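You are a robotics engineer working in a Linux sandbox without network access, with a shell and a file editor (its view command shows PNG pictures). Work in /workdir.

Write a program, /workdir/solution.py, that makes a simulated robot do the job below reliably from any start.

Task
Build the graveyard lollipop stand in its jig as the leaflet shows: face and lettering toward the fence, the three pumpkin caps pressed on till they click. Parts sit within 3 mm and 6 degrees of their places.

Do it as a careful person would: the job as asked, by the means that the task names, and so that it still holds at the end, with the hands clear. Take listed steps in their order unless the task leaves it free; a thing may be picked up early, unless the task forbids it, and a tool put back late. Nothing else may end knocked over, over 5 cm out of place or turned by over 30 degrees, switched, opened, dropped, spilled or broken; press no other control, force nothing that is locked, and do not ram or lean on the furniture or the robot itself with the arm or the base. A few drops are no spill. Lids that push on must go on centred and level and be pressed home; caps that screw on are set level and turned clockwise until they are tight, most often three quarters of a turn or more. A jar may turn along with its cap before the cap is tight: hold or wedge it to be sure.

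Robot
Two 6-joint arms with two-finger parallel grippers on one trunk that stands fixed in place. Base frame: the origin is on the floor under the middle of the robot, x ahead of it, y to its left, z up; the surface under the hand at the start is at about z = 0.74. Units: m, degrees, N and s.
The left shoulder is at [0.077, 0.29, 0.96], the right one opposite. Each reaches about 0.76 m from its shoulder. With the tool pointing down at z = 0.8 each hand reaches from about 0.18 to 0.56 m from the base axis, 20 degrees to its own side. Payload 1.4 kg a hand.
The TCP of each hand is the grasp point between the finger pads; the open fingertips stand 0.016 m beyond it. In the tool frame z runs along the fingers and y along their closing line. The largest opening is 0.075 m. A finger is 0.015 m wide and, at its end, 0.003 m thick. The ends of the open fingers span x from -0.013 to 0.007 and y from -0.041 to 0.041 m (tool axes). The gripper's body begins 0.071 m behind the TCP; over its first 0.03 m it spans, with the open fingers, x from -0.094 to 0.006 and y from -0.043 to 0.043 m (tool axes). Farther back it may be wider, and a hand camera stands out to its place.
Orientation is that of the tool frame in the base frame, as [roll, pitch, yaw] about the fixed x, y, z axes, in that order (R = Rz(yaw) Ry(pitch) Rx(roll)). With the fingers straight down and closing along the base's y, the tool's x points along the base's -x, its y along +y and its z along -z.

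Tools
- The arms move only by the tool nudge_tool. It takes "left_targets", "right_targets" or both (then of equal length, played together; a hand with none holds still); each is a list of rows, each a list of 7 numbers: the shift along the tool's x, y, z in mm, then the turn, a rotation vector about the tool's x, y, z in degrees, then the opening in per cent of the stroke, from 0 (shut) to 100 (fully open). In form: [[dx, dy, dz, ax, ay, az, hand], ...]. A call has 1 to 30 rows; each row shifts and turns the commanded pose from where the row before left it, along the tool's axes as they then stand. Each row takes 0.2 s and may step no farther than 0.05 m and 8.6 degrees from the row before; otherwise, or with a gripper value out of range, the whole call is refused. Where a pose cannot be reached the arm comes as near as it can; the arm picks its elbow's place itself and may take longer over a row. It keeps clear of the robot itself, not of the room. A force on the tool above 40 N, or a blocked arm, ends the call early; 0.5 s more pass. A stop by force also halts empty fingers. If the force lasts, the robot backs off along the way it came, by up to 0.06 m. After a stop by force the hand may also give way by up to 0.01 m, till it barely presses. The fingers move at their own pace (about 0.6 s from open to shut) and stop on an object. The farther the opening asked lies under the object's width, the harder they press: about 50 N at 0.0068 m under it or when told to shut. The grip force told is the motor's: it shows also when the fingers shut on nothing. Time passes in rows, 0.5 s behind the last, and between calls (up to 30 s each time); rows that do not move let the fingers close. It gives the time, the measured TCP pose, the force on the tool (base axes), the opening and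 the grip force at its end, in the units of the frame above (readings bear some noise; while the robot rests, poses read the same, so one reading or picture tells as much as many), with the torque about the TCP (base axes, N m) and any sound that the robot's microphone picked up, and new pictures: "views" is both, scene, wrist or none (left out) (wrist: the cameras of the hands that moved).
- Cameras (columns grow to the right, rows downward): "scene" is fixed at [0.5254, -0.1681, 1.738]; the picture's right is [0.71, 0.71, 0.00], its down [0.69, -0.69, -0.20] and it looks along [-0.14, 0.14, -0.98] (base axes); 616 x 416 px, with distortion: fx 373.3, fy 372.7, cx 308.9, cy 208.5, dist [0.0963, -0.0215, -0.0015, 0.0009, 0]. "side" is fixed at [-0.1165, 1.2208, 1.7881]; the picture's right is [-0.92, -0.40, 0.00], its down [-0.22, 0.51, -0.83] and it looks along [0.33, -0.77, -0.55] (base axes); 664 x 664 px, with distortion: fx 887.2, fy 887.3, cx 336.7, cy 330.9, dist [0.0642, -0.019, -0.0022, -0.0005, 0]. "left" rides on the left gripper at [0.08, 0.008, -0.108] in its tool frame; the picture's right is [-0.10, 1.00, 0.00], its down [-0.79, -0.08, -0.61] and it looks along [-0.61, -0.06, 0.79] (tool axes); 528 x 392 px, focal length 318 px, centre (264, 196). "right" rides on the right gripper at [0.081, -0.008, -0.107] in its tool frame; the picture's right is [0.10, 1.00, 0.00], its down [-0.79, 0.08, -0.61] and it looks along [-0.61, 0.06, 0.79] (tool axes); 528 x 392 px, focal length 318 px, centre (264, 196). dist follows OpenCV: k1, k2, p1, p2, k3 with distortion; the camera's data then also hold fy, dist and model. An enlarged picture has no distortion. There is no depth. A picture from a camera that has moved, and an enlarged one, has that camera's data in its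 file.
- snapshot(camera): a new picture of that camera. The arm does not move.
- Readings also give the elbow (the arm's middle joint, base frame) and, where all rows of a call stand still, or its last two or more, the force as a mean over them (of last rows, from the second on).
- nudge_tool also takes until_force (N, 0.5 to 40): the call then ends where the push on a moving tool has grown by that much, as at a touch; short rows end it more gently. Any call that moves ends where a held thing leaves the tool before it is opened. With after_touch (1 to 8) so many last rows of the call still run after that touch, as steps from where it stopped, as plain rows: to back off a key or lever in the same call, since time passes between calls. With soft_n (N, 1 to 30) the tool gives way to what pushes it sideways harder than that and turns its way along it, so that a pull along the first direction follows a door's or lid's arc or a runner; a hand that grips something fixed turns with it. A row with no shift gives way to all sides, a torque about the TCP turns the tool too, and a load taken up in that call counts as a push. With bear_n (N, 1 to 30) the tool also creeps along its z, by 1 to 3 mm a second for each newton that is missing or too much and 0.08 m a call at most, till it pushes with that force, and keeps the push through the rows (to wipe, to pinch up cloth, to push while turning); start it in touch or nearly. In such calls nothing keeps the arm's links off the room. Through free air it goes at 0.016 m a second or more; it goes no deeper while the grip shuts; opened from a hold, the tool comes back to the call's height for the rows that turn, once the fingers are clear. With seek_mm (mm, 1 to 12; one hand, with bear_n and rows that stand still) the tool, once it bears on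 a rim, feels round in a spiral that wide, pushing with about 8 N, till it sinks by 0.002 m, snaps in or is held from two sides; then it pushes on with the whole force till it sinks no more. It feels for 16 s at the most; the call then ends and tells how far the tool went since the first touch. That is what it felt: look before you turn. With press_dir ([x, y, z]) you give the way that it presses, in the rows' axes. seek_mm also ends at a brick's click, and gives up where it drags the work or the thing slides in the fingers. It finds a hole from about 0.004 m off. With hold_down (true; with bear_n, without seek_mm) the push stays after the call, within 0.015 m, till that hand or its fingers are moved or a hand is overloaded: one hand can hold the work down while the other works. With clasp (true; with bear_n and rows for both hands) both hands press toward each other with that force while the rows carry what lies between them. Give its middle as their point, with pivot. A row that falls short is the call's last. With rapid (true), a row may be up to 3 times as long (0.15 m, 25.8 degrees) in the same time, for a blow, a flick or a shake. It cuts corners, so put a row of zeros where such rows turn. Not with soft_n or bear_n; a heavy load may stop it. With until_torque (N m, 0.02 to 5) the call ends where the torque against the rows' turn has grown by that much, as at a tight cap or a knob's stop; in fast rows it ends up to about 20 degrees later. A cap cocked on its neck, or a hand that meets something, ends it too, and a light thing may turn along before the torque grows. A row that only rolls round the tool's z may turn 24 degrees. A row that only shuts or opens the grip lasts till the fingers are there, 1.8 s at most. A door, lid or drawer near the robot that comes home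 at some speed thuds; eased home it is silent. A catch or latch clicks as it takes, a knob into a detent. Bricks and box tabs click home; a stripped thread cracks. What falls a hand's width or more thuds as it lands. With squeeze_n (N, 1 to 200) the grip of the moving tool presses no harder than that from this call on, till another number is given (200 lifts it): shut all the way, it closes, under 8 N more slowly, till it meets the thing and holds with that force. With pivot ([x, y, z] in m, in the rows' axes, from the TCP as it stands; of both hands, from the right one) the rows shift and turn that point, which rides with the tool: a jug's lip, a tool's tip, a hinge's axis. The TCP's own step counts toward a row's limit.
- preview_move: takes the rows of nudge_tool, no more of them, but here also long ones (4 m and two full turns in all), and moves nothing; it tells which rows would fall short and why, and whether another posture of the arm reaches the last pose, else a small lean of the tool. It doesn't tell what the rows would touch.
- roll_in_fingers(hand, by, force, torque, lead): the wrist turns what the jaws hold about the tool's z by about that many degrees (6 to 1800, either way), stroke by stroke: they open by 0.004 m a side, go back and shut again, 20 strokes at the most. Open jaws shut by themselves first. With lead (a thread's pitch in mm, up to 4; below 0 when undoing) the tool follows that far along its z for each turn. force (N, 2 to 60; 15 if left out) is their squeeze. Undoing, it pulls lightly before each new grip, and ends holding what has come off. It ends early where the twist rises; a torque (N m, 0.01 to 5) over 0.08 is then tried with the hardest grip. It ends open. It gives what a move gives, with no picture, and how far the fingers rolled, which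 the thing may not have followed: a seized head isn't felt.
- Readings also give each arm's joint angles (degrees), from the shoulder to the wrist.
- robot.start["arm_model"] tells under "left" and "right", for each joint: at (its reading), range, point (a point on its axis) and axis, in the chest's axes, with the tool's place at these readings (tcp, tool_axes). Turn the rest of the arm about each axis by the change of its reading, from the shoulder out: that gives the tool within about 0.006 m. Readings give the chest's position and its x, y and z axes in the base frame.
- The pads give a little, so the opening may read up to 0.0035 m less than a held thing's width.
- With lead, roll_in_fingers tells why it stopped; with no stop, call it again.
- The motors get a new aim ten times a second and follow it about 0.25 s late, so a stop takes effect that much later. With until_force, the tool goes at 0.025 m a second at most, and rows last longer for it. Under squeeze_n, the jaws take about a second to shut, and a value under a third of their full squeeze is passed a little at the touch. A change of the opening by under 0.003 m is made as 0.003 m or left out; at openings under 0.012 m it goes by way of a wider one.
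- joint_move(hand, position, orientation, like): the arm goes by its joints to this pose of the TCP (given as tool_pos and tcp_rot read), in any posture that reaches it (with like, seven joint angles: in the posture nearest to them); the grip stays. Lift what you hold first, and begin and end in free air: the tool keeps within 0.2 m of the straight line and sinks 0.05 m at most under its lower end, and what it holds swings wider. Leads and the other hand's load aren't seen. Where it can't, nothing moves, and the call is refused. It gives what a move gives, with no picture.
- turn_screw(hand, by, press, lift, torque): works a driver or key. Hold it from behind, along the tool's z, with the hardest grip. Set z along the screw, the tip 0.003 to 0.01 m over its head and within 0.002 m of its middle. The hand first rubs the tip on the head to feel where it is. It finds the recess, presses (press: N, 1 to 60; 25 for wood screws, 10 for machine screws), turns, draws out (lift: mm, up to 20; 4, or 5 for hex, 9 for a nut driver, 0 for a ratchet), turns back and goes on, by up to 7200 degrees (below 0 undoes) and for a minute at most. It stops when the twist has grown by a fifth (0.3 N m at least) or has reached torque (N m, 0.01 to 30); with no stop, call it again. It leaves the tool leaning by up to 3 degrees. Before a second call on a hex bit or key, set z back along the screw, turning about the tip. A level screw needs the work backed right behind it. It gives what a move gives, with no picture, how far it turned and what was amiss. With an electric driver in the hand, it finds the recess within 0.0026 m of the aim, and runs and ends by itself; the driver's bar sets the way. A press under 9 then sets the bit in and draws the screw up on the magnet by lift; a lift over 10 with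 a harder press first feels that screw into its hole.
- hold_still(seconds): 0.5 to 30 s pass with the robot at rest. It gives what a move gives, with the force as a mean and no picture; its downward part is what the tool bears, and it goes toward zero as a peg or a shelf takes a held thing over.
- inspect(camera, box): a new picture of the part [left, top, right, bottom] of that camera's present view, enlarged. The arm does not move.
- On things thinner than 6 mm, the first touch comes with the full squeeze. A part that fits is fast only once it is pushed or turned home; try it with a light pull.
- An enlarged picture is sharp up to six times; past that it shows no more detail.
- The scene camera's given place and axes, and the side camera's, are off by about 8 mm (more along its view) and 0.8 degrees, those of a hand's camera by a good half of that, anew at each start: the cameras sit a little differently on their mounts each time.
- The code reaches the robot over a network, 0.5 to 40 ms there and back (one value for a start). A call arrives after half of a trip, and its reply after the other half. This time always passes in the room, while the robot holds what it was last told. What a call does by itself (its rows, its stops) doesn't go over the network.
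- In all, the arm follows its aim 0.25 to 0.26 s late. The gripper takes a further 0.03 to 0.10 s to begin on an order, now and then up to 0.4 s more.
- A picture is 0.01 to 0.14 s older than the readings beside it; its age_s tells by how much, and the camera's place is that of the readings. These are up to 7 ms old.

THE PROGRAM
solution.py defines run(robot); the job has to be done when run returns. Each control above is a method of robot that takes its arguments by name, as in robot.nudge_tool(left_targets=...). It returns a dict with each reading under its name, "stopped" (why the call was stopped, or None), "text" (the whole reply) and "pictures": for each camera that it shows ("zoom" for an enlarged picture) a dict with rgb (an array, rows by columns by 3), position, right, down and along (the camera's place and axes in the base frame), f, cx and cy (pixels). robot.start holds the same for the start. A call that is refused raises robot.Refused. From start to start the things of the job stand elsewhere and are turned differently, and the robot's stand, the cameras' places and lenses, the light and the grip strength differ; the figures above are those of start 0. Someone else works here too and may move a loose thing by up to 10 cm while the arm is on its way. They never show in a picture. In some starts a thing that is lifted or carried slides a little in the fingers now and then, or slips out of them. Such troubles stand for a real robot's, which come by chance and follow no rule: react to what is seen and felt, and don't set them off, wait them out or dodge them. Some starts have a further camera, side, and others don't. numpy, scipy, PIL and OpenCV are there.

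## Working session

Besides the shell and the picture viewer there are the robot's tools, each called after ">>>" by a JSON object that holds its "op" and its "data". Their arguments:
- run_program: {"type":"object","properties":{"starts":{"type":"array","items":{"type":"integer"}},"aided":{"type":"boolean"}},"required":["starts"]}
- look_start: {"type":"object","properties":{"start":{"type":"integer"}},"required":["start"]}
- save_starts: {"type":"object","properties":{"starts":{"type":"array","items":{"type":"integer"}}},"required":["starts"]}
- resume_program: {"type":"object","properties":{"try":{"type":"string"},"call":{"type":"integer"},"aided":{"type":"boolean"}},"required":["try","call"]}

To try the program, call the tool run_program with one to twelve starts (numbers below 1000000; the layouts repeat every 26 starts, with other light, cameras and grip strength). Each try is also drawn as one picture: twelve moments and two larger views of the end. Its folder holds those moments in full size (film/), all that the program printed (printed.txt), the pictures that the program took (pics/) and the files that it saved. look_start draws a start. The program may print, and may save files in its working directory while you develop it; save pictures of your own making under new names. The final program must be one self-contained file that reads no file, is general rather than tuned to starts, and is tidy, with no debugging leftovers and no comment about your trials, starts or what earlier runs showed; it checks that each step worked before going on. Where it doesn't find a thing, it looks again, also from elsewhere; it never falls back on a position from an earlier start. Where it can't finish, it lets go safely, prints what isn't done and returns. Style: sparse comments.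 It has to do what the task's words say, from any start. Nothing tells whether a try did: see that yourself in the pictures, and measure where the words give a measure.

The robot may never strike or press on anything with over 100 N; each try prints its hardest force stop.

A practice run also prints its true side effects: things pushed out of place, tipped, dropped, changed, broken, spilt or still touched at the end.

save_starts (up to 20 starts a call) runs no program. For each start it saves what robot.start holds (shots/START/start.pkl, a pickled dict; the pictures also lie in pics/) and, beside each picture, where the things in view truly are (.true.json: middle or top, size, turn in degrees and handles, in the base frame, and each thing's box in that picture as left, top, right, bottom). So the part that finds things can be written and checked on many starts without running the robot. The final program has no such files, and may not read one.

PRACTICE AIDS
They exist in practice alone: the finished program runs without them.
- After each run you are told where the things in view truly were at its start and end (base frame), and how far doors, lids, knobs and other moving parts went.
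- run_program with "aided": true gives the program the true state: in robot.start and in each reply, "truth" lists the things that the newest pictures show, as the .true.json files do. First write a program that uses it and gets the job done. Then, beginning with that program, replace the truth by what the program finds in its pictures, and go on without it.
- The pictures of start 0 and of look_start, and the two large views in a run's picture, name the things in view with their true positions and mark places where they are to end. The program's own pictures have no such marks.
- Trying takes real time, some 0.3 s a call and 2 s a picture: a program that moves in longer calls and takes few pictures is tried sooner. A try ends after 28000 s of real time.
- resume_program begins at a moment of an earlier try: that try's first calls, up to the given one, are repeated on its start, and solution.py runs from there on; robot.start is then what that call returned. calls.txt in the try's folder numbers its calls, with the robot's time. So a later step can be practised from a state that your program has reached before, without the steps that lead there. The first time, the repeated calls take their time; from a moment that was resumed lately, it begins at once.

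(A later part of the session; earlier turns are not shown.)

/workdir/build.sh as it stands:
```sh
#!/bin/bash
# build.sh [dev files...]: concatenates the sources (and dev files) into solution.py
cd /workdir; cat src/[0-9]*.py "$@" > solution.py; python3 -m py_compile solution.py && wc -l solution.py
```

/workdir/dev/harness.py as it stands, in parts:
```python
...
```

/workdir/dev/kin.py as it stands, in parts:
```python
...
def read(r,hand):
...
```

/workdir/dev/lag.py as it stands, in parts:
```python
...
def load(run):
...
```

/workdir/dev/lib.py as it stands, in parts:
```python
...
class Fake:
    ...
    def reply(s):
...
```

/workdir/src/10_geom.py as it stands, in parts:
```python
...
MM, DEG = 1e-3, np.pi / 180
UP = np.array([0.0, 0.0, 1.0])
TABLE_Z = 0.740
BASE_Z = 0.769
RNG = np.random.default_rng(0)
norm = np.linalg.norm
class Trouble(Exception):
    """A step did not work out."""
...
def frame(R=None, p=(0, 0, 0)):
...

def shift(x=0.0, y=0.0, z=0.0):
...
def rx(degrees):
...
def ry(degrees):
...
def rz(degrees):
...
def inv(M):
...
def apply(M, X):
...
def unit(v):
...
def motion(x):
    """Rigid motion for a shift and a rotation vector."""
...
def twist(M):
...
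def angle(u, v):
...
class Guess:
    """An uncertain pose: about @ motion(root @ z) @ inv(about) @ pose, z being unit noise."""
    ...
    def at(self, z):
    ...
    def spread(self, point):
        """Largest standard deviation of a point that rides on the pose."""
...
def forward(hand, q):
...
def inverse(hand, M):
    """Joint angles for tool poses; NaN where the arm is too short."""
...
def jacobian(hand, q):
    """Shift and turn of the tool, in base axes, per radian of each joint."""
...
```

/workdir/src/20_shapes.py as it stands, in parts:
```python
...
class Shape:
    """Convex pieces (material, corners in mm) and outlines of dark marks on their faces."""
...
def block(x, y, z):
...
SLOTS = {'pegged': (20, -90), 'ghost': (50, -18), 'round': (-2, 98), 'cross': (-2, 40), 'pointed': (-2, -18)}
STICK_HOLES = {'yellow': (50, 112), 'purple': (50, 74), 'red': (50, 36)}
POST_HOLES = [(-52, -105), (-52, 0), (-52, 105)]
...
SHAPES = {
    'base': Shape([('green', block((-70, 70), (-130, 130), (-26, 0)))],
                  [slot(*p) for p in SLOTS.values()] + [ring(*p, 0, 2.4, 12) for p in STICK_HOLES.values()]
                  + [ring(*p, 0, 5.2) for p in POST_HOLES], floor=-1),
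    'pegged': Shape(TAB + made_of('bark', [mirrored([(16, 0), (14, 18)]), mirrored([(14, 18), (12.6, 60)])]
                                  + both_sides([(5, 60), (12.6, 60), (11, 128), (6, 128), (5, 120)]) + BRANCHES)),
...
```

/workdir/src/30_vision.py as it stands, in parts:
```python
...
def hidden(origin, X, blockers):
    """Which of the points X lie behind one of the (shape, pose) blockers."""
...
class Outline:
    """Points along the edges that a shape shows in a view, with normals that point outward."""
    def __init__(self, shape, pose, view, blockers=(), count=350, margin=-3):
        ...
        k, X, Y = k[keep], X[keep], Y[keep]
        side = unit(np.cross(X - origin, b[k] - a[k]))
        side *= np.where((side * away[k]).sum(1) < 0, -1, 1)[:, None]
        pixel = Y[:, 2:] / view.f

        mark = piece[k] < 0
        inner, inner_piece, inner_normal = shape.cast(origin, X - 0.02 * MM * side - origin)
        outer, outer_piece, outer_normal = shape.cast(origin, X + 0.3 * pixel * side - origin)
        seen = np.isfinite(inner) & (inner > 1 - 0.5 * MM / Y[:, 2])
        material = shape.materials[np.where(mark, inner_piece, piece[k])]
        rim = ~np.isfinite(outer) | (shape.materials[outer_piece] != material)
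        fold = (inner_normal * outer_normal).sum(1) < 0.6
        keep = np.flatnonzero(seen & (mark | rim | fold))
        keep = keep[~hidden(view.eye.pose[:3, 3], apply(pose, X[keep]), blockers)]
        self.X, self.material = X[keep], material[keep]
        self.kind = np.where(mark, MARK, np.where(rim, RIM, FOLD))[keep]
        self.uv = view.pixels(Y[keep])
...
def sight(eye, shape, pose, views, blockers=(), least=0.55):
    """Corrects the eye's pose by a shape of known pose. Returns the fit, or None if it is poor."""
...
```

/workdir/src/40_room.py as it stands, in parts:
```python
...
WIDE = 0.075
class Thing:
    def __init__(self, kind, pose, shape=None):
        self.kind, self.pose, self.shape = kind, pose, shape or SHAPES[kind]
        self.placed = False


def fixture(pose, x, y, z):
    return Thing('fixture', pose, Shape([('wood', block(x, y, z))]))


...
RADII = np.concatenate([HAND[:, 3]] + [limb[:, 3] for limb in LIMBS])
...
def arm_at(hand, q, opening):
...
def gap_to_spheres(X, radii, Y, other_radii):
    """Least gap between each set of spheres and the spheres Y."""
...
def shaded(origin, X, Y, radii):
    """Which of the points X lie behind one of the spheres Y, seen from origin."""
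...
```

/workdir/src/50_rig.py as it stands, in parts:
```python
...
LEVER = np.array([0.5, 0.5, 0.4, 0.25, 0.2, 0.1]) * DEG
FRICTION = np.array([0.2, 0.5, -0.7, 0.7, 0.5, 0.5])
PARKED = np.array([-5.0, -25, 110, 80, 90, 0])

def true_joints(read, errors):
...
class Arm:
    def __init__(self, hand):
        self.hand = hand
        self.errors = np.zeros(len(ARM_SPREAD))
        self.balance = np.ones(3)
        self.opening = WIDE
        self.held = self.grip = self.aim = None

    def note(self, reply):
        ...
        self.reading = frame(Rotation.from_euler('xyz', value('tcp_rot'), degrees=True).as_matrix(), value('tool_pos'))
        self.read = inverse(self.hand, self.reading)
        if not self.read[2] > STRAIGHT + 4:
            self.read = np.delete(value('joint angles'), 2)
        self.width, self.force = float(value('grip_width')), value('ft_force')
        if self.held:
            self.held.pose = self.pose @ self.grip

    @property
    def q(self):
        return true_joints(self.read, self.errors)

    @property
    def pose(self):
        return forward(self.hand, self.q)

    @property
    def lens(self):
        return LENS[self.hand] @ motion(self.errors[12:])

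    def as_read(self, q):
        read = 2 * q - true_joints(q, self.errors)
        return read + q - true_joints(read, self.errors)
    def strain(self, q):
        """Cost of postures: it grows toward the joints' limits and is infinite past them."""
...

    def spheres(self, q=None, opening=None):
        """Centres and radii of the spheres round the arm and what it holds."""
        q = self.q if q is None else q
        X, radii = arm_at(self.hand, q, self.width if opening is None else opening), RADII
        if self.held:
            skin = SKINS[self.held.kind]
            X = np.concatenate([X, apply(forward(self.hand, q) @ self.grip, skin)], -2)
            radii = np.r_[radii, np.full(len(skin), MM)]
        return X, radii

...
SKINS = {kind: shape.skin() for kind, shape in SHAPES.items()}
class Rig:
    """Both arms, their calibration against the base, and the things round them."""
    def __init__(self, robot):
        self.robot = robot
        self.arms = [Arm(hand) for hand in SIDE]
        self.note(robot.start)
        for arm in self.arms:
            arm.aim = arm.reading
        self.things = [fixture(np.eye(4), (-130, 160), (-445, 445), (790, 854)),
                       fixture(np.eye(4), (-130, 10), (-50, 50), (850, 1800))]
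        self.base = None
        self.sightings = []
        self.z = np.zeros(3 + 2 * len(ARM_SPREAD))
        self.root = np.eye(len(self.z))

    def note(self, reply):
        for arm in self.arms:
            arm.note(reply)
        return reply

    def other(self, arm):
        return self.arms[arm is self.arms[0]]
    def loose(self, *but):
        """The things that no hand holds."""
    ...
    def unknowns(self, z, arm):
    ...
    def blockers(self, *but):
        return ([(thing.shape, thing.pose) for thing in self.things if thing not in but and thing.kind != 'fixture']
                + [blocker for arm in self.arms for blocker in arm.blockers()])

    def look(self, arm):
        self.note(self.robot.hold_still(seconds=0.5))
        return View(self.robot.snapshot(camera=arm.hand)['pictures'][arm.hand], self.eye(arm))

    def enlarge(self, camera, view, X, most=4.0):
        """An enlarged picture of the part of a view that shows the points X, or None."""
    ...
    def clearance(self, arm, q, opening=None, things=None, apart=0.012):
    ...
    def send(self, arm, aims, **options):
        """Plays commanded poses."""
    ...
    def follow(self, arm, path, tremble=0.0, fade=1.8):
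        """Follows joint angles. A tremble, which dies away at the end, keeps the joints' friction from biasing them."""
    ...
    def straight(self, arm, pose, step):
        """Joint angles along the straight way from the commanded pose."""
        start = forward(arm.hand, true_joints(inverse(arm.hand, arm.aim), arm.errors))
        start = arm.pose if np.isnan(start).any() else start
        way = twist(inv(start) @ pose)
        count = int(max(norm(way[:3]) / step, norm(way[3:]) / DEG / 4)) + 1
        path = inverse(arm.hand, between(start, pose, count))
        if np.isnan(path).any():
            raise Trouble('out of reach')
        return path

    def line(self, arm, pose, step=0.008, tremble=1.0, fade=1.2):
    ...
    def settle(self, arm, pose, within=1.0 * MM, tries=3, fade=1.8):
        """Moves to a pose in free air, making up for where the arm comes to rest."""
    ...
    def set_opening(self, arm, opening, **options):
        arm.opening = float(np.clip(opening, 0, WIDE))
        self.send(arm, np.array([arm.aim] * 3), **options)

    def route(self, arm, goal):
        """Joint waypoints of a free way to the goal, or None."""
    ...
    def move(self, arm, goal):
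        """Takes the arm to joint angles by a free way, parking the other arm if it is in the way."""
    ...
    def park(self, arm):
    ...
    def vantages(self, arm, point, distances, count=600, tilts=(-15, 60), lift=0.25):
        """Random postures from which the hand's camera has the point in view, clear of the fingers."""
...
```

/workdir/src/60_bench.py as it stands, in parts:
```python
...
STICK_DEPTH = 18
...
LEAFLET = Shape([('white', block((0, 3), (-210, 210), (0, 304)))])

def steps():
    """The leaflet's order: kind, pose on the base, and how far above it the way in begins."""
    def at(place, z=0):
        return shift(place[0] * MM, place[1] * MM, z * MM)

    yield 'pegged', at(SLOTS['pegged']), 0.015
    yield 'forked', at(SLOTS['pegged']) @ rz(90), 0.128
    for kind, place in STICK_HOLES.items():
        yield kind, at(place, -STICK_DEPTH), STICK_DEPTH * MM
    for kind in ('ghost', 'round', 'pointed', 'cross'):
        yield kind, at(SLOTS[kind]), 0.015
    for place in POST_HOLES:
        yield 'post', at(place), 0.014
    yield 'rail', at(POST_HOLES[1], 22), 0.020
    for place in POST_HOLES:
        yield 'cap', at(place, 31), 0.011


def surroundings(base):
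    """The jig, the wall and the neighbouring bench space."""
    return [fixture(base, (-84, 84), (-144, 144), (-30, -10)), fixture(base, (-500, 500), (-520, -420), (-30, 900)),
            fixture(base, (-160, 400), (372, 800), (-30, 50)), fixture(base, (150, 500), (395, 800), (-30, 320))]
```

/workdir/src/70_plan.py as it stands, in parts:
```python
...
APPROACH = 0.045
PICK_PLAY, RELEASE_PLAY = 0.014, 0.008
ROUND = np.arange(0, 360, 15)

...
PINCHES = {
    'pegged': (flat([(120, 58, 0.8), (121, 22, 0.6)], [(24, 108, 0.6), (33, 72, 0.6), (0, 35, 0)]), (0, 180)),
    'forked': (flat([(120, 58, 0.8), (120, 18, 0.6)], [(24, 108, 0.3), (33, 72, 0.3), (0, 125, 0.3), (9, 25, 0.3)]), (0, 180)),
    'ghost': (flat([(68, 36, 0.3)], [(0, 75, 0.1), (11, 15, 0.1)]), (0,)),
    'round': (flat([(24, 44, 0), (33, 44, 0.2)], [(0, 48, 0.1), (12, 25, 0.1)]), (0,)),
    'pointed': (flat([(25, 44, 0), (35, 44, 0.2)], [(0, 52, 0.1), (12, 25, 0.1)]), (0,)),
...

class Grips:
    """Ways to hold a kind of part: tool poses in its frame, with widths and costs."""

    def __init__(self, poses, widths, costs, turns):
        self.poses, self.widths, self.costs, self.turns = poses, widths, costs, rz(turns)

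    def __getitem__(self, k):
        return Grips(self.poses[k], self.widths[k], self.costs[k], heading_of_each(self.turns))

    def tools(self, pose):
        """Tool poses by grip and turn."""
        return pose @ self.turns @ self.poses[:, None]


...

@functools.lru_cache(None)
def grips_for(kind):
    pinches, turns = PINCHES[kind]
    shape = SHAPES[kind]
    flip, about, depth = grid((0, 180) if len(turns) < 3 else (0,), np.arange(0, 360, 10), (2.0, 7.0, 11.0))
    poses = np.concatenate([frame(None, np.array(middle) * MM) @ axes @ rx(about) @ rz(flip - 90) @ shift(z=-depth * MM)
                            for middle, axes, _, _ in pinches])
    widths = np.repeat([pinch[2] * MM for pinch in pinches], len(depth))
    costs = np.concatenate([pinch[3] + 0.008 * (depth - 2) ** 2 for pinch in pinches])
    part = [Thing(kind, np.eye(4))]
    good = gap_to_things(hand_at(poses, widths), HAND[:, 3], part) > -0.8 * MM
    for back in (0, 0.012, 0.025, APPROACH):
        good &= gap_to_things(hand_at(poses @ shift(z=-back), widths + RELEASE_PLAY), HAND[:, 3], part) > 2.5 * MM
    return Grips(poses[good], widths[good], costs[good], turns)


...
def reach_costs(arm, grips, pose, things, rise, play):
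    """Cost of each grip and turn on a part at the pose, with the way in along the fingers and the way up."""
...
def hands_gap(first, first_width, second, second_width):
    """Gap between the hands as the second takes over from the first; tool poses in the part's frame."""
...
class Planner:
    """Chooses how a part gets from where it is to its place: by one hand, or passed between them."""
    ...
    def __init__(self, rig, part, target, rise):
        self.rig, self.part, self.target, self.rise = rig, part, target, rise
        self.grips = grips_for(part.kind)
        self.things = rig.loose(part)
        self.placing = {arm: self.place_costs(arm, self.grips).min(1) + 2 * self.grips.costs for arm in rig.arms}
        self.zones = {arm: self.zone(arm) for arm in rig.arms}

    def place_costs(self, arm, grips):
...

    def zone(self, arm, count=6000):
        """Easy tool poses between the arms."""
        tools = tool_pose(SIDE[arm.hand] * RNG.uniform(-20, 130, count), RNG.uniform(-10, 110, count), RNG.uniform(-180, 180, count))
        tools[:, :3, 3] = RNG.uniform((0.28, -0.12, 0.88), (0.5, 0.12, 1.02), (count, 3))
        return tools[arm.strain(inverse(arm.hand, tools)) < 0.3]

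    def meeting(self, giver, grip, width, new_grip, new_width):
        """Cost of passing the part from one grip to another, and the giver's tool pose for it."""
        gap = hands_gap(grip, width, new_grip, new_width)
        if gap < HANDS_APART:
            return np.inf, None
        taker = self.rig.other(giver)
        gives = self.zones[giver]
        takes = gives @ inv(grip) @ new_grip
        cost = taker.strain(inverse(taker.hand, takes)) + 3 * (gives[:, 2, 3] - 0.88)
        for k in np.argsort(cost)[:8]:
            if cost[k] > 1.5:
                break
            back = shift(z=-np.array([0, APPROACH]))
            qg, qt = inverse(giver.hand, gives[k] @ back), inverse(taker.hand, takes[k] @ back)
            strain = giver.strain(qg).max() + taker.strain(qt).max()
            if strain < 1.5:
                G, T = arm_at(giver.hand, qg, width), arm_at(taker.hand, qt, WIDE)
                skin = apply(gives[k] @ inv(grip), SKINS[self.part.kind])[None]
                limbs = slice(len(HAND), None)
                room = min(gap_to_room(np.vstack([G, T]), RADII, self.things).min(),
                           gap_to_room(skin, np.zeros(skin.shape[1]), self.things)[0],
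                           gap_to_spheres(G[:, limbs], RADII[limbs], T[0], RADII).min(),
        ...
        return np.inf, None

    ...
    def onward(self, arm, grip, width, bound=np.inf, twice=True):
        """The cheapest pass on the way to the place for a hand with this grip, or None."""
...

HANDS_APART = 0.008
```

```bash
cd /workdir
python3 - <<'E'
s=open('src/10_geom.py').read()
s=s.replace("BASE_Z = 0.769","BASE_Z = 0.768")
open('src/10_geom.py','w').write(s)

s=open('src/50_rig.py').read()
s=s.replace("PARKED = ","STIFFNESS = np.array([80.0, 80, 80, 10, 10, 10]) * DEG\nPARKED = ",1)
s=s.replace('''    def spheres(self, q=None''','''    def lean(self, force, point):
        """How far the joints have to be sent beyond their place to push with the force at the point."""
        wrench = np.r_[force, np.cross(point - self.pose[:3, 3], force)]
        return wrench @ jacobian(self.hand, self.q) / STIFFNESS

    def spheres(self, q=None''')
s=s.replace('''        self.sightings = []
''','''        self.sightings = []
        self.clicked = False
''')
s=s.replace('''            arm.note(reply)
        return reply
''','''            arm.note(reply)
        self.clicked |= 'click' in reply.get('text', '')
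        return reply
''')
open('src/50_rig.py','w').write(s)

s=open('src/60_bench.py').read()
a=s.index("def steps():"); b=s.index("def surroundings")
s=s[:a]+'''class Step:
    """A part's place on the base, how far above it the way in begins, and the steps whose parts it goes onto."""

    def __init__(self, kind, place, z, rise, on=(), turn=0):
        self.kind, self.rise, self.on = kind, rise * MM, on
        self.at = shift(place[0] * MM, place[1] * MM, z * MM) @ rz(turn)
        self.part = None

    def goal(self, base):
        if len(self.on) == 1:
            return self.on[0].part.pose @ inv(self.on[0].at) @ self.at
        if self.on:
            tops = apply(inv(base), [apply(step.part.pose, (0, 0, step.part.shape.high[2])) for step in self.on])
            along = tops[-1] - tops[0]
            return base @ shift(*tops.mean(0)[:2], self.at[2, 3]) @ rz(-np.arctan2(along[0], along[1]) / DEG)
        return base @ self.at


def leaflet_steps():
    pegged = Step('pegged', SLOTS['pegged'], 0, 15)
    posts = [Step('post', place, 0, 14) for place in POST_HOLES]
    return ([pegged, Step('forked', SLOTS['pegged'], 0, 128, [pegged], 90)]
            + [Step(kind, place, -STICK_DEPTH, STICK_DEPTH) for kind, place in STICK_HOLES.items()]
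            + [Step(kind, SLOTS[kind], 0, 15) for kind in ('ghost', 'round', 'pointed', 'cross')]
            + posts + [Step('rail', POST_HOLES[1], 22, 20, posts)]
            + [Step('cap', place, 31, 11, [post]) for place, post in zip(POST_HOLES, posts)])


'''+s[b:]
open('src/60_bench.py','w').write(s)

s=open('src/70_plan.py').read()
s=s.replace('''

HANDS_APART = 0.008
''','\n').replace("ROUND = np","HANDS_APART = 0.003\nROUND = np",1)
a=s.index("class Grips:"); b=s.index("@functools")
s=s[:a]+'''class Grips:
    """Ways to hold a kind of part: tool poses in its frame, with widths and costs."""

    def __init__(self, kind, poses, widths, costs=0.0):
        self.poses, self.widths, self.costs, self.turns = poses, widths, costs, rz(PINCHES[kind][1])

    def tools(self, pose):
        """Tool poses by grip and turn."""
        return pose @ self.turns @ self.poses[:, None]


'''+s[b:]
s=s.replace("return Grips(poses[good], widths[good], costs[good], turns)","return Grips(kind, poses[good], widths[good], costs[good])")
s=s.replace('''    def zone(self, arm''','''    def direct(self, arm):
        """Cost of placing the part as it is held, and the part's best turn for it."""
        grips = Grips(self.part.kind, inv(arm.grip)[None], np.array([arm.span]))
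        costs = self.place_costs(arm, grips)[0]
        return costs.min(), grips.turns[costs.argmin()]

    def zone(self, arm''')
open('src/70_plan.py','w').write(s.rstrip()+'\n\n\n')

s=open('src/50_rig.py').read()
s=s.replace("self.held = self.grip = self.aim = None","self.held = self.grip = self.span = self.aim = None")
open('src/50_rig.py','w').write(s)
E
cat > src/80_job.py <<'E'
# ---------------------------------------------------------------- handling

SQUEEZE = 40
LIFT = 0.022
HOVER = 0.004


def box_points(low, high):
    return np.array(list(itertools.product(*zip(low, high))))


class Hands:
    """Looking at parts, and taking, passing and inserting them."""

    def __init__(self, rig):
        self.rig = rig

    # Seeing

    def views_of(self, arm, X, most=4.0):
        """The hand camera's picture, and an enlarged one of the points X."""
        view = self.rig.look(arm)
        close = self.rig.enlarge(arm.hand, view, X, most)
        return [view, close] if close else [view]

    def base_views(self, arm, X):
        """Views whose camera pose is corrected by what they show of the base."""
        rig, views = self.rig, self.views_of(arm, X)
        sight(views[0].eye, rig.base.shape, rig.base.pose, views, rig.blockers(rig.base))
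        return views

    def surround(self, part, pad=0.012):
        return apply(part.pose, box_points(part.shape.low - pad, part.shape.high + pad))

    def vantage(self, arm, X, distances, unlike=(), but=(), elevation=45, keep_off=()):
        """A posture whose camera sees the points X well, from another side than the directions unlike."""
        rig, other, middle = self.rig, self.rig.other(arm), X.mean(0)
        q = rig.vantages(arm, middle, distances, 2500, (-25, 75))
        lenses = (forward(arm.hand, q) @ arm.lens)[:, :3, 3]
        rays = unit(lenses - middle)
        cost = (arm.strain(q) + ((angle(rays, UP) - 90 + elevation) / 30) ** 2 + 5 * norm(lenses - middle, axis=1)
                + 0.7 * norm((q - arm.q) * LEVER, axis=1))
        for ray in unlike:
            cost += 3 * (rays @ unit(ray)) ** 4
        order = np.argsort(cost)[:400]
        order = order[rig.clearance(arm, q[order], WIDE, apart=0.015) > 0.015]
        for posture in keep_off:
            order = order[gap_to_spheres(*arm.spheres(q[order], WIDE), *other.spheres(posture)) > 0.02]
        order = order[:120]
        if not len(order):
            raise Trouble('no place to look from')
        spheres = arm_at(other.hand, other.q, other.width)
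        blockers = [(thing.shape, thing.pose) for thing in rig.things if thing not in but]
        for k in order:
            cost[k] += 6 * (shaded(lenses[k], X, spheres, RADII) | hidden(lenses[k], X, blockers)).mean()
        return q[order[cost[order].argmin()]]

    def fit(self, part, guess, views, least=0.5):
        """Sets the part's pose from the views if they show it."""
        fit = Fit(part.shape, guess, views, self.rig.blockers(part))
        if fit.support < least or fit.points < 25:
            return None
        part.pose = fit.pose
        for arm in self.rig.arms:
            if arm.held is part:
                arm.grip = inv(arm.pose) @ part.pose
        return fit

    def resting(self, part, mm, turn):
        middle = frame(None, apply(part.pose, part.shape.middle))
        return Guess(part.pose, (mm, mm, 2.0), (2, 2, turn), middle)

    def seated(self, part):
        return Guess(part.pose, (1, 1, 1), (2, 3, 1.5), part.pose)

    def find_held(self, arm, views):
        """Measures how the part sits in the fingers, where it may have slid."""
        self.check_hold(arm)
        part, pose, best = arm.held, arm.held.pose, None
        for mm, degrees in ((1.5, 2.5), (5, 8), (10, 20)):
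            guess = Guess(pose, (mm, 1.5, mm), (2 + degrees / 5, degrees, 2 + degrees / 5), arm.pose)
            fit = Fit(part.shape, guess, views, self.rig.blockers(part))
            if fit.points >= 25 and fit.support > (best.support + 0.04 if best else 0.45):
                best = fit
            if best and best.support > 0.75:
                break
        if not best:
            raise Trouble(f'the {part.kind} is not to be made out in the hand')
        part.pose, arm.grip = best.pose, inv(arm.pose) @ best.pose

    def check_hold(self, arm):
        if arm.width < min(0.4 * arm.span, arm.span - 0.0035):
            part, arm.held = arm.held, None
            part.lost = True
            raise Trouble(f'the {part.kind} has slipped out')

    # Taking

    def pick(self, arm, part, grip, width, lift):
        rig = self.rig
        rig.set_opening(arm, WIDE)
        skin = apply(part.pose, SKINS[part.kind][::4])
        standoff = part.pose @ grip @ shift(z=-APPROACH)
        rig.move(arm, self.vantage(arm, skin, (0.2, 0.3), [(standoff @ arm.lens)[:3, 3] - skin.mean(0)], [part]))
        views = self.views_of(arm, self.surround(part))
        self.expect(part, self.resting(part, 6, 4), views)
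        views += self.stand_off(arm, part, grip, width)
        self.expect(part, self.resting(part, 2.5, 2), views)
        self.take(arm, part, grip, width)
        rig.line(arm, shift(z=lift) @ arm.pose, 0.005)
        self.check_hold(arm)

    def expect(self, part, guess, views):
        if not self.fit(part, guess, views):
            part.lost = True
            raise Trouble(f'the {part.kind} is not where it was')

    def stand_off(self, arm, part, grip, width):
        """Brings the hand before its grip and returns its views, which set the frame for closing in."""
        rig = self.rig
        q = inverse(arm.hand, part.pose @ grip @ shift(z=-APPROACH))
        if not np.isfinite(q).all():
            raise Trouble(f'the {part.kind} is out of reach')
        roomy = rig.clearance(arm, q[None], WIDE, apart=0 if rig.other(arm).held else -1)[0] > 0.008
        rig.set_opening(arm, WIDE if roomy else width + PICK_PLAY)
        rig.move(arm, q)
        views = self.views_of(arm, self.surround(part, 0.006))
        views[0].eye.guess = Guess(views[0].eye.pose)
        return views

    def take(self, arm, part, grip, width):
        rig, tool = self.rig, part.pose @ grip
        rig.set_opening(arm, width + PICK_PLAY)
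        rig.settle(arm, tool @ shift(z=-APPROACH), 3 * MM, 1)
        rig.settle(arm, tool @ shift(z=-0.02), 1.2 * MM, 2)
        rig.settle(arm, tool, 1.0 * MM, 2, fade=1.2)
        off = twist(inv(tool) @ arm.pose) * (1, 0, 1, 0, 1, 0)
        rig.set_opening(arm, 0, squeeze_n=SQUEEZE)
        rig.wait()
        if not width - 0.0045 < arm.width < width + 0.003:
            self.let_go(arm, width + PICK_PLAY)
            raise Trouble(f'no proper hold of the {part.kind}')
        giver = rig.other(arm)
        arm.grip, arm.span = inv(grip @ motion(off)), width
        if giver.held is part:
            self.let_go(giver, giver.span + RELEASE_PLAY)
        arm.held, part.pose = part, arm.pose @ arm.grip

    def let_go(self, arm, opening):
        """Takes the load off the fingers, opens them and draws back along them."""
        rig = self.rig
        rig.line(arm, arm.pose)
        tool, arm.held = arm.pose, None
        rig.set_opening(arm, opening + 0.002)
        rig.settle(arm, tool, 1.5 * MM, 1, fade=1.0)
        rig.line(arm, tool @ shift(z=-APPROACH), 0.006)

    def hand_over(self, giver, grip, width, pose):
        rig, taker, part = self.rig, self.rig.other(giver), giver.held
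        rig.move(giver, inverse(giver.hand, pose))
        skin = apply(part.pose, SKINS[part.kind][::4])
        own = self.views_of(giver, self.surround(part))
        rig.set_opening(taker, WIDE)
        rig.move(taker, self.vantage(taker, skin, (0.18, 0.26), [own[0].eye.pose[:3, 3] - skin.mean(0)], [part], 35))
        views = own + self.views_of(taker, self.surround(part))
        before = giver.grip
        self.find_held(giver, views)
        if hands_gap(inv(giver.grip), giver.span, grip, width) < 0 or norm(twist(inv(before) @ giver.grip)[3:]) > 8 * DEG:
            return giver
        self.find_held(giver, views + self.stand_off(taker, part, grip, width))
        self.take(taker, part, grip, width)
        return taker

    # Inserting

    def mouth(self, step, goal):
        """Points round the spot where the part enters."""
        shape = SHAPES[step.kind]
        half = np.array([0.008, 0.112 if step.kind == 'rail' else min(shape.high[1], 0.016)])
        z = step.rise + shape.low[2]
        return apply(goal, box_points((*-half, z + 0.001), (*half, z + 0.02)))

    def stereo(self, step, X):
        """Both hands' views of the points X, tied to the base and to the parts that the step builds on."""
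        views = [view for arm in self.rig.arms for view in self.base_views(arm, X)]
        for under in step.on:
            fit = self.fit(under.part, self.seated(under.part), views)
            if fit and len(step.on) == 1:
                for eye, pose in fit.eyes.items():
                    eye.guess = Guess(pose, 0.3, 0.03)
        return views

    def insert(self, arm, step, turn):
        """Lines the held part up over its place and lowers it; tells whether it went home."""
        rig, watcher, part = self.rig, self.rig.other(arm), arm.held

        def goal():
            return step.goal(rig.base.pose) @ turn

        def tool(height):
            return goal() @ shift(z=height) @ inv(arm.grip)

        if not np.isfinite(inverse(arm.hand, tool(step.rise + 0.016))).all():
            raise Trouble(f'the place of the {part.kind} is out of reach')
        rig.move(arm, inverse(arm.hand, tool(step.rise + 0.016)))
        X = self.mouth(step, goal())
        keep_off = inverse(arm.hand, np.array([tool(step.rise / 2), tool(0), tool(0) @ shift(z=-APPROACH)]))
        rig.set_opening(watcher, WIDE)
        rig.move(watcher, self.vantage(watcher, X, (0.18, 0.32), [(arm.pose @ arm.lens)[:3, 3] - X.mean(0)], [part], 40, keep_off))
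        tip = np.array([0, 0, part.shape.low[2]])
        for radius in (1.5, 2.5, 3.5, 4.5):
            for look in range(5):
                before = arm.grip
                self.find_held(arm, self.stereo(step, X))
                if norm(twist(before @ inv(arm.grip))[:3]) > 0.005 and not self.fits_in(arm, step, goal()):
                    return False
                off = apply(inv(goal()) @ part.pose, tip) - tip
                self.trace('hover', off, part.pose, goal())
                if norm(off[:2]) < 0.9 * MM and off[2] < step.rise + 2 * HOVER:
                    break
                rig.settle(arm, tool(step.rise + HOVER), 0.4 * MM)
            if self.lower(arm, step, goal(), radius * MM):
                return True
            rig.line(arm, tool(step.rise + HOVER), 0.004)
            rig.settle(arm, tool(step.rise + HOVER))
        raise Trouble(f'the {part.kind} does not go in')

    def trace(self, *what):
        pass

    def fits_in(self, arm, step, goal):
        grips = Grips(step.kind, inv(arm.grip)[None], np.array([arm.span]))
        return np.isfinite(reach_costs(arm, grips, goal, self.rig.loose(), step.rise + HOVER, RELEASE_PLAY)[0, 0])

    def lower(self, arm, step, goal, radius):
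        """Lowers the held part along the goal's axis, circling where it catches."""
        rig, part = self.rig, arm.held

        def height():
            return (inv(goal) @ part.pose)[2, 3]

        def tool(level):
            return goal @ shift(z=level) @ inv(arm.grip)

        catches = 0
        rig.clicked = False
        while catches < 3:
            level = max(height() - 0.009, -0.002)
            rig.line(arm, tool(level), 0.0015, fade=0.4)
            self.trace('lower', level, part.pose, goal)
            if height() < 1.0 * MM:
                break
            if height() > level + 0.003:
                caught = height()
                self.circle(arm, tool(caught), radius, 3 + 2 * catches)
                self.trace('circle', caught, part.pose, goal)
                catches += 1 if height() < caught - 0.0015 else 2
        if step.kind == 'cap' and height() < step.rise - 0.002:
            return self.press_home(arm)
        if height() > 0.004:
            return False
        self.push(arm, 5)
        self.trace('pushed', 0, part.pose, goal)
        return height() < 0.0025

    def circle(self, arm, tool, radius, force):
        """A spiral out and back about the tool pose, under a light downward push."""
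        t = np.linspace(0, 1, 56)
        r, a = radius * np.interp(t, (0, 0.8, 1), (0.2, 1, 0)), t * 14 * np.pi
        path = inverse(arm.hand, shift(r * np.cos(a), r * np.sin(a)) @ tool)
        if np.isnan(path).any():
            raise Trouble('out of reach')
        lean = arm.lean(-force * UP, apply(arm.held.pose, (0, 0, arm.held.shape.low[2])))
        self.rig.follow(arm, path + lean * np.interp(t, (0, 0.9, 1), (1, 1, 0.3))[:, None], 1.0, 0.4)

    def push(self, arm, force, point=None):
        """Pushes straight down and eases off again."""
        point = arm.held.pose[:3, 3] if point is None else point
        lean = arm.lean(-force * UP, point)
        rows = int(force / 3) + 2
        self.rig.follow(arm, arm.q + lean * np.linspace(0, 1, rows + 1)[1:, None], 0.7, 0.4)
        self.trace('push', force, arm.pose, arm.pose)
        self.rig.follow(arm, np.linspace(arm.commanded, arm.q, rows // 2 + 2)[1:], 0.7, 0.8)

    def press_home(self, arm):
        for force in (10, 18, 25, 31):
            if not self.rig.clicked:
                self.push(arm, force)
        return self.rig.clicked


E
python3 - <<'E'
s=open('/workdir/src/50_rig.py').read()
s=s.replace('''    @property
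    def lens(self):''','''    @property
    def commanded(self):
        q = true_joints(inverse(self.hand, self.aim), self.errors)
        return q if np.isfinite(q).all() else self.q

    @property
    def lens(self):''')
s=s.replace('''        start = forward(arm.hand, true_joints(inverse(arm.hand, arm.aim), arm.errors))
        start = arm.pose if np.isnan(start).any() else start
''','''        start = forward(arm.hand, arm.commanded)
''')
s=s.replace('''    def look(self, arm):
        self.note(self.robot.hold_still(seconds=0.5))
''','''    def wait(self):
        self.note(self.robot.hold_still(seconds=0.5))

    def look(self, arm):
        self.wait()
''')
s=s.replace('''        arm.opening = float(np.clip(opening, 0, WIDE))
        self.send(arm, np.array([arm.aim] * 3), **options)''','''        opening = float(np.clip(opening, 0, WIDE))
        if opening != arm.opening:
            arm.opening = opening
            self.send(arm, np.array([arm.aim] * 3), **options)''')
open('/workdir/src/50_rig.py','w').write(s)
s=open('/workdir/src/40_room.py').read()
s=s.replace("self.placed = False","self.lost = False")
open('/workdir/src/40_room.py','w').write(s)
E
cat > src/90_run.py <<'E'
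# --------------------------------------------------------------------- job

class Job(Hands):
    def __init__(self, rig):
        super().__init__(rig)
        self.steps = leaflet_steps()

    def spare(self, kind):
        used = [step.part for step in self.steps]
        return [thing for thing in self.rig.things if thing.kind == kind and thing not in used]

    def planner(self, step, part):
        return Planner(self.rig, part, step.goal(self.rig.base.pose), step.rise + 2 * HOVER)

    def fetch(self, step):
        """Picks the step's part, or the handiest of its kind."""
        plans = [(self.planner(step, part).pick(LIFT), part) for part in ([step.part] if step.part else self.spare(step.kind))]
        plans = [(*plan, part) for plan, part in plans if plan]
        if not plans:
            raise Trouble(f'no way to take a {step.kind}')
        _, arm, grip, width, step.part = min(plans, key=lambda plan: plan[0])
        self.pick(arm, step.part, grip, width, LIFT)
        return arm

    def place(self, arm, step):
        """Puts the held part in, passing it between the hands as far as needed."""
        for _ in range(8):
            planner = self.planner(step, step.part)
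            cost, turn = planner.direct(arm)
            way = planner.onward(arm, inv(arm.grip), arm.span, cost)
            if way:
                arm = self.hand_over(arm, *way[1:])
            elif not np.isfinite(cost):
                break
            elif self.insert(arm, step, turn):
                self.let_go(arm, arm.span + RELEASE_PLAY)
                return
        raise Trouble(f'no way to place the {step.kind}')

    def offset(self, step):
        """How far the part's middle is from its place, and by how many degrees it is turned."""
        part, place = step.part, self.rig.base.pose @ step.at
        turned = norm(twist(inv(place @ rz(PINCHES[step.kind][1])) @ part.pose)[:, 3:], axis=1).min() / DEG
        if len(PINCHES[step.kind][1]) > 2:
            turned = angle(part.pose[:3, 2], UP)
        return norm(apply(part.pose, part.shape.middle) - apply(place, part.shape.middle)), turned

    def check(self, step):
        part = step.part
        views = self.stereo(step, self.surround(part, 0.006))
        self.expect(part, self.seated(part), views)
        return self.offset(step)


E
cat > dev/aid.py <<'E'
import pickle as _pk, os as _os, time as _tm
KIND={'pegged tree half':'pegged','forked tree half':'forked','round gravestone':'round','cross gravestone':'cross','pointed gravestone':'pointed','plywood ghost':'ghost','fence post':'post','fence rail':'rail','pumpkin cap':'cap','yellow ball lollipop':'yellow','purple ball lollipop':'purple','red ball lollipop':'red'}
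def truepose(t):
    k=KIND[t['name']]; R=rz(t['yaw']+90) if t['tilt']==0 else rz(t['yaw'])@rx(t['tilt'])
    return k,frame(None,t['centre'])@R@frame(None,-SHAPES[k].middle)
def aided_rig(robot,start,calrun):
    rig=Rig(robot); Y=_pk.load(open('/workdir/dev/layouts.pkl','rb'))[start]
    rig.z,rig.first_base,_=_pk.load(open(f'/workdir/runs/{calrun}/cal.pkl','rb'))
    rig.root=np.eye(len(rig.z))*0.02
    base=rig.unknowns(rig.z,rig.arms[0])[0]
    for a,b in zip(rig.arms,([0.873,1.054,1.045],[0.765,0.907,0.836])): a.errors=rig.unknowns(rig.z,a)[1]; a.balance=np.array(b)
    rig.base=Thing('base',base); rig.things+=[rig.base]+surroundings(base)
    D=base@inv(shift(*Y["base"][:2,3],BASE_Z))
    parts=[Thing(k,D@M) for k,M in map(truepose,Y['truth'])]; rig.things+=parts; P={p.kind:p for p in parts}
    rig.things.append(fixture(P['pegged'].pose,(-172,104),(-72,72),(-20,0)))
    caps=[p for p in parts if p.kind=='cap']; rig.things.append(fixture(caps[1].pose,(-92,92),(-132,20),(-20,0)))
    for y in (-75,75): rig.things.append(fixture(P['rail'].pose,(-19,19),(y-5,y+5),(-12,0)))
    rig.things.append(Thing('leaflet',base@shift(0.185,0.05,-0.028)@ry(28),LEAFLET))
    return rig,parts
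E
cat > dev/trace.py <<'E'
import pickle as _pk, time as _tm
def mmdeg(M): return twist(M)*np.repeat([1000,57.3],3)
_Fit=Fit; _nfit=[0]; _R=[None]
def overlay(view,shape,pose,blockers):
    im=np.ascontiguousarray((255*(view.raw[:,:,::-1]/255)**0.7).astype(np.uint8))
    o=Outline(shape,pose,view,blockers,200)
    for uv,k in zip(o.uv,o.kind): cv2.circle(im,(int((uv[0]-.5)*16),int((uv[1]-.5)*16)),10,[(255,255,0),(255,0,255),(0,255,255)][k],-1,cv2.LINE_AA,4)
    return cv2.resize(im,(528,392))
class Fit(_Fit):
    def __init__(s,shape,guess,views,blockers=(),start=None):
        _Fit.__init__(s,shape,guess,views,blockers,start); _nfit[0]+=1
        kind=[k for k,v in SHAPES.items() if v is shape]+['?']
        if kind[0]!='base' or s.support<0.7:
            print(f'      fit {_nfit[0]} {kind[0]} sup {s.support:.2f} n {s.points} z {s.z.round(1)} sd {s.guess.spread(s.pose[:3,3])*1000:.2f}')
            I=[overlay(v,shape,v.eye.pose@inv(s.eyes[v.eye])@s.pose,blockers) for v in views[-6:]]
            I+=[I[0]*0]*(len(I)%2)
            cv2.imwrite(f'fit_{_nfit[0]:03d}_{kind[0]}.jpg',np.hstack([np.vstack(I[k:k+2]) for k in range(0,len(I),2)]))
def _trace(self,tag,a,pose,goal):
    arm=next((x for x in self.rig.arms if x.held),self.rig.arms[0])
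    print(f'    {tag}',np.round(np.array(a)*(1 if tag=='push' else 1000),1),mmdeg(inv(goal)@pose).round(1) if tag!='push' else (arm.pose[:3,3]*1000).round(1),'F',arm.force,'w',round(arm.width*1000,1),'CLICK' if self.rig.clicked else '')
Hands.trace=_trace
def _wrap(cls,name,show):
    f=getattr(cls,name)
    def g(self,*a,**k):
        print(f'  [{self.rig.robot.n}] {name}',show(self,*a,**k)); return f(self,*a,**k)
    setattr(cls,name,g)
def _desc(pose,g): return f"tilt {angle((pose@g)[:3,2],-UP):.0f} at {(apply(g,[0,0,0.007])*1000).round()}"
_wrap(Hands,'pick',lambda s,arm,part,g,w,l:f'{arm.hand} {part.kind} w{w*1000:.0f} '+_desc(part.pose,g))
_wrap(Hands,'hand_over',lambda s,arm,g,w,p:f'from {arm.hand} to w{w*1000:.0f} '+_desc(np.eye(4),g)+f' gap {hands_gap(inv(arm.grip),arm.span,g,w)*1000:.1f}')
_wrap(Hands,'insert',lambda s,arm,st,t:f'{arm.hand} '+_desc(st.goal(s.rig.base.pose),inv(arm.grip)))
_wrap(Hands,'let_go',lambda s,arm,o:f'{arm.hand} w {arm.width*1000:.1f} F {arm.force}')
def show_round(job,arm,tag):
    rig=job.rig; o=rig.other(arm); part=arm.held; out=[]; rays=[]
    X=apply(part.pose,SKINS[part.kind][::4]); rig.set_opening(o,WIDE)
    for el in (10,15,25):
        rig.move(o,job.vantage(o,X,(0.17,0.24),rays,[part],el)); v=job.views_of(o,job.surround(part,pad=0.006),5)
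        rays.append(v[0].eye.pose[:3,3]-X.mean(0)); out+=[(x.picture,x.eye.pose,x.eye.balance) for x in v[-1:]]
    _pk.dump((part.kind,part.pose,arm.pose,arm.width,out),open(f'show_{tag}.pkl','wb'))
E
cat > dev/e9.py <<'E'
def run(robot):
    rig,parts=aided_rig(robot,0,'012_start0'); job=Job(rig)
    for a in rig.arms: rig.park(a)
    for k in [9,10,11,12,13,0,1,2,5]:
        step=job.steps[k]; print('STEP',k,step.kind)
        try:
            arm=job.fetch(step); job.place(arm,step); print('  RESULT',np.array(job.check(step))*(1000,1),mmdeg(inv(rig.base.pose@step.at)@step.part.pose))
        except Trouble as t:
            print('TROUBLE',t); return
E
./build.sh dev/aid.py dev/trace.py dev/e9.py dev/harness.py
```

```text
1807 solution.py
```

>>> {"op": "run_program", "data": {"starts": [0]}}

```text
start 0: the program ran to its end; ended at 0 s after 0 calls; force stops 0; side effects: none; picture: runs/016_start0/film.png
truly, at the start (base frame, m): pegged tree half middle [0.513, -0.289, 0.816], turned -101.0 degrees; forked tree half middle [0.579, -0.302, 0.817], turned -101.0 degrees; round gravestone middle [0.368, -0.301, 0.782], turned -101.0 degrees; cross gravestone middle [0.436, -0.315, 0.788], turned -101.0 degrees; pointed gravestone middle [0.383, -0.223, 0.786], turned -101.0 degrees; plywood ghost middle [0.452, -0.236, 0.796], turned -101.0 degrees; fence post middle [0.65, 0.058, 0.768], turned 169.0 degrees; fence post middle [0.199, 0.049, 0.768], turned -145.0 degrees; fence post middle [0.6, 0.112, 0.768], turned 70.0 degrees; fence rail middle [0.33, -0.042, 0.756], turned -118.0 degrees; yellow ball lollipop middle [0.2, 0.219, 0.748], turned -161.0 degrees; purple ball lollipop middle [0.625, -0.036, 0.748], turned 20.0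 degrees; red ball lollipop middle [0.361, 0.11, 0.748], turned -96.0 degrees; pumpkin cap middle [0.404, 0.293, 0.771], turned -95.0 degrees; pumpkin cap middle [0.468, 0.288, 0.771], turned -95.0 degrees; pumpkin cap middle [0.533, 0.282, 0.771], turned -95.0 degrees
truly, at the end (base frame, m): pegged tree half middle [0.513, -0.289, 0.816], turned -101.0 degrees; forked tree half middle [0.579, -0.302, 0.817], turned -101.0 degrees; round gravestone middle [0.368, -0.301, 0.782], turned -101.0 degrees; cross gravestone middle [0.436, -0.315, 0.788], turned -101.0 degrees; pointed gravestone middle [0.383, -0.223, 0.786], turned -101.0 degrees; plywood ghost middle [0.452, -0.236, 0.796], turned -101.0 degrees; fence post middle [0.65, 0.058, 0.768], turned 169.0 degrees; fence post middle [0.199, 0.049, 0.768], turned -145.0 degrees; fence post middle [0.6, 0.112, 0.768], turned 70.0 degrees; fence rail middle [0.33, -0.042, 0.756], turned -118.0 degrees; yellow ball lollipop middle [0.2, 0.219, 0.748], turned -161.0 degrees; purple ball lollipop middle [0.625, -0.036, 0.748], turned 20.0 degrees; red ball lollipop middle [0.361, 0.11, 0.748], turned -96.0 degrees; pumpkin cap middle [0.404, 0.293, 0.771], turned -95.0 degrees; pumpkin cap middle [0.468, 0.288, 0.771], turned -95.0 degrees; pumpkin cap middle [0.533, 0.282, 0.771], turned -95.0 degrees
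Traceback (most recent call last):
  File "solution.py", line 1805, in run
    try: _run(L)
         ~~~~^^^
  File "solution.py", line 1781, in run
    rig,parts=aided_rig(robot,0,'012_start0'); job=Job(rig)
              ~~~~~~~~~^^^^^^^^^^^^^^^^^^^^^^
  File "solution.py", line 1729, in aided_rig
    rig=Rig(robot); Y=_pk.load(open('/workdir/dev/layouts.pkl','rb'))[start]
  File "solution.py", line 837, in __init__
    self.note(robot.start)
    ~~~~~~~~~^^^^^^^^^^^^^
  File "solution.py", line 851, in note
    self.clicked |= 'click' in reply.get('text', '')
    ^^^^^^^^^^^^
AttributeError: 'Rig' object has no attribute 'clicked'

calls 0 real 0 in calls 0
```

```bash
cd /workdir && python3 - <<'E'
s=open('/workdir/src/50_rig.py').read()
s=s.replace('''        self.sightings = []
        self.clicked = False
''','''        self.sightings = []
''').replace('''        self.note(robot.start)
''','''        self.clicked = False
        self.note(robot.start)
''')
open('/workdir/src/50_rig.py','w').write(s)
E
./build.sh dev/aid.py dev/trace.py dev/e9.py dev/harness.py; python3 -m pyflakes solution.py 2>&1 | head
```

```text
1807 solution.py
python3.13: No module named pyflakes
```

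>>> {"op": "run_program", "data": {"starts": [0]}}

```text
start 0: the program ran to its end; ended at 33 s after 12 calls; force stops 0; side effects: none; picture: runs/017_start0/film.png
truly, at the start (base frame, m): pegged tree half middle [0.513, -0.289, 0.816], turned -101.0 degrees; forked tree half middle [0.579, -0.302, 0.817], turned -101.0 degrees; round gravestone middle [0.368, -0.301, 0.782], turned -101.0 degrees; cross gravestone middle [0.436, -0.315, 0.788], turned -101.0 degrees; pointed gravestone middle [0.383, -0.223, 0.786], turned -101.0 degrees; plywood ghost middle [0.452, -0.236, 0.796], turned -101.0 degrees; fence post middle [0.65, 0.058, 0.768], turned 169.0 degrees; fence post middle [0.199, 0.049, 0.768], turned -145.0 degrees; fence post middle [0.6, 0.112, 0.768], turned 70.0 degrees; fence rail middle [0.33, -0.042, 0.756], turned -118.0 degrees; yellow ball lollipop middle [0.2, 0.219, 0.748], turned -161.0 degrees; purple ball lollipop middle [0.625, -0.036, 0.748], turned 20.0 degrees; red ball lollipop middle [0.361, 0.11, 0.748], turned -96.0 degrees; pumpkin cap middle [0.404, 0.293, 0.771], turned -95.0 degrees; pumpkin cap middle [0.468, 0.288, 0.771], turned -95.0 degrees; pumpkin cap middle [0.533, 0.282, 0.771], turned -95.0 degrees
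truly, at the end (base frame, m): pegged tree half middle [0.513, -0.289, 0.816], turned -101.0 degrees; forked tree half middle [0.579, -0.302, 0.817], turned -101.0 degrees; round gravestone middle [0.368, -0.301, 0.782], turned -101.0 degrees; cross gravestone middle [0.436, -0.315, 0.788], turned -101.0 degrees; pointed gravestone middle [0.383, -0.223, 0.786], turned -101.0 degrees; plywood ghost middle [0.452, -0.236, 0.796], turned -101.0 degrees; fence post middle [0.65, 0.058, 0.768], turned 169.0 degrees; fence post middle [0.199, 0.049, 0.768], turned -145.0 degrees; fence post middle [0.6, 0.112, 0.768], turned 70.0 degrees; fence rail middle [0.33, -0.042, 0.756], turned -118.0 degrees; yellow ball lollipop middle [0.2, 0.219, 0.748], turned -161.0 degrees; purple ball lollipop middle [0.625, -0.036, 0.748], turned 20.0 degrees; red ball lollipop middle [0.361, 0.11, 0.748], turned -96.0 degrees; pumpkin cap middle [0.404, 0.293, 0.771], turned -95.0 degrees; pumpkin cap middle [0.468, 0.288, 0.771], turned -95.0 degrees; pumpkin cap middle [0.533, 0.282, 0.771], turned -95.0 degrees
STEP 9 post
  [2] pick right post w15 tilt 0 at [ 0.  0. 12.]
      fit 1 post sup 0.91 n 262 z [-1.2  0.7  0.4  0.1 -0.2  0. ] sd 1.76
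      fit 2 post sup 0.37 n 654 z [-0.2  0.2 -0.  -0.1 -0.2  0. ] sd 0.94
TROUBLE the post is not where it was
calls 12 real 17 in calls 14
```

View /workdir/runs/017_start0/fit_002_post.jpg

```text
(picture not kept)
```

```bash
cd /workdir && python3 - <<'E'
import re
def sub(path,a,b,n=1):
    s=open(path).read(); assert a in s,(path,a); open(path,'w').write(s.replace(a,b))
sub('src/30_vision.py',"seen = np.isfinite(inner) & (inner > 1 - 0.5 * MM / Y[:, 2])","seen = np.isfinite(inner) & ((inner_piece == piece[k]) | (inner > 1 - 0.5 * MM / Y[:, 2]))")
sub('src/40_room.py','''def fixture(pose, x, y, z):
    return Thing('fixture', pose, Shape([('wood', block(x, y, z))]))
''','''def fixture(pose, x, y, z, kind='fixture'):
    return Thing(kind, pose, Shape([('wood', block(x, y, z))]))


def zone(pose, x, y, z):
    """Space to keep out of; unlike a fixture it hides nothing."""
    return fixture(pose, x, y, z, 'zone')
''')
sub('src/50_rig.py',"thing.kind != 'fixture'","thing.kind != 'zone'")
sub('src/50_rig.py',"fixture(np.eye(4), (-130, 10)","zone(np.eye(4), (-130, 10)")
s=open('src/60_bench.py').read(); a=s.index("def surroundings"); open('src/60_bench.py','w').write(s[:a]+s[a:].replace('fixture(','zone('))
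sub('src/70_plan.py',"self.zones = {arm: self.zone(arm)","self.easy = {arm: self.easy_poses(arm)")
sub('src/70_plan.py',"def zone(self","def easy_poses(self")
sub('src/70_plan.py',"self.zones[giver]","self.easy[giver]")
E
cat > dev/sub.py <<'E'
def sub(path,a,b):
    path='/workdir/src/'+path if '/' not in path else path
    s=open(path).read(); assert a in s,(path,a); open(path,'w').write(s.replace(a,b))
def between(path,a,b,new):
    path='/workdir/src/'+path if '/' not in path else path
    s=open(path).read(); i=s.index(a); j=s.index(b,i) if b else len(s); open(path,'w').write(s[:i]+new+s[j:])
E
./build.sh dev/aid.py dev/trace.py dev/e9.py dev/harness.py
```

```text
1812 solution.py
```

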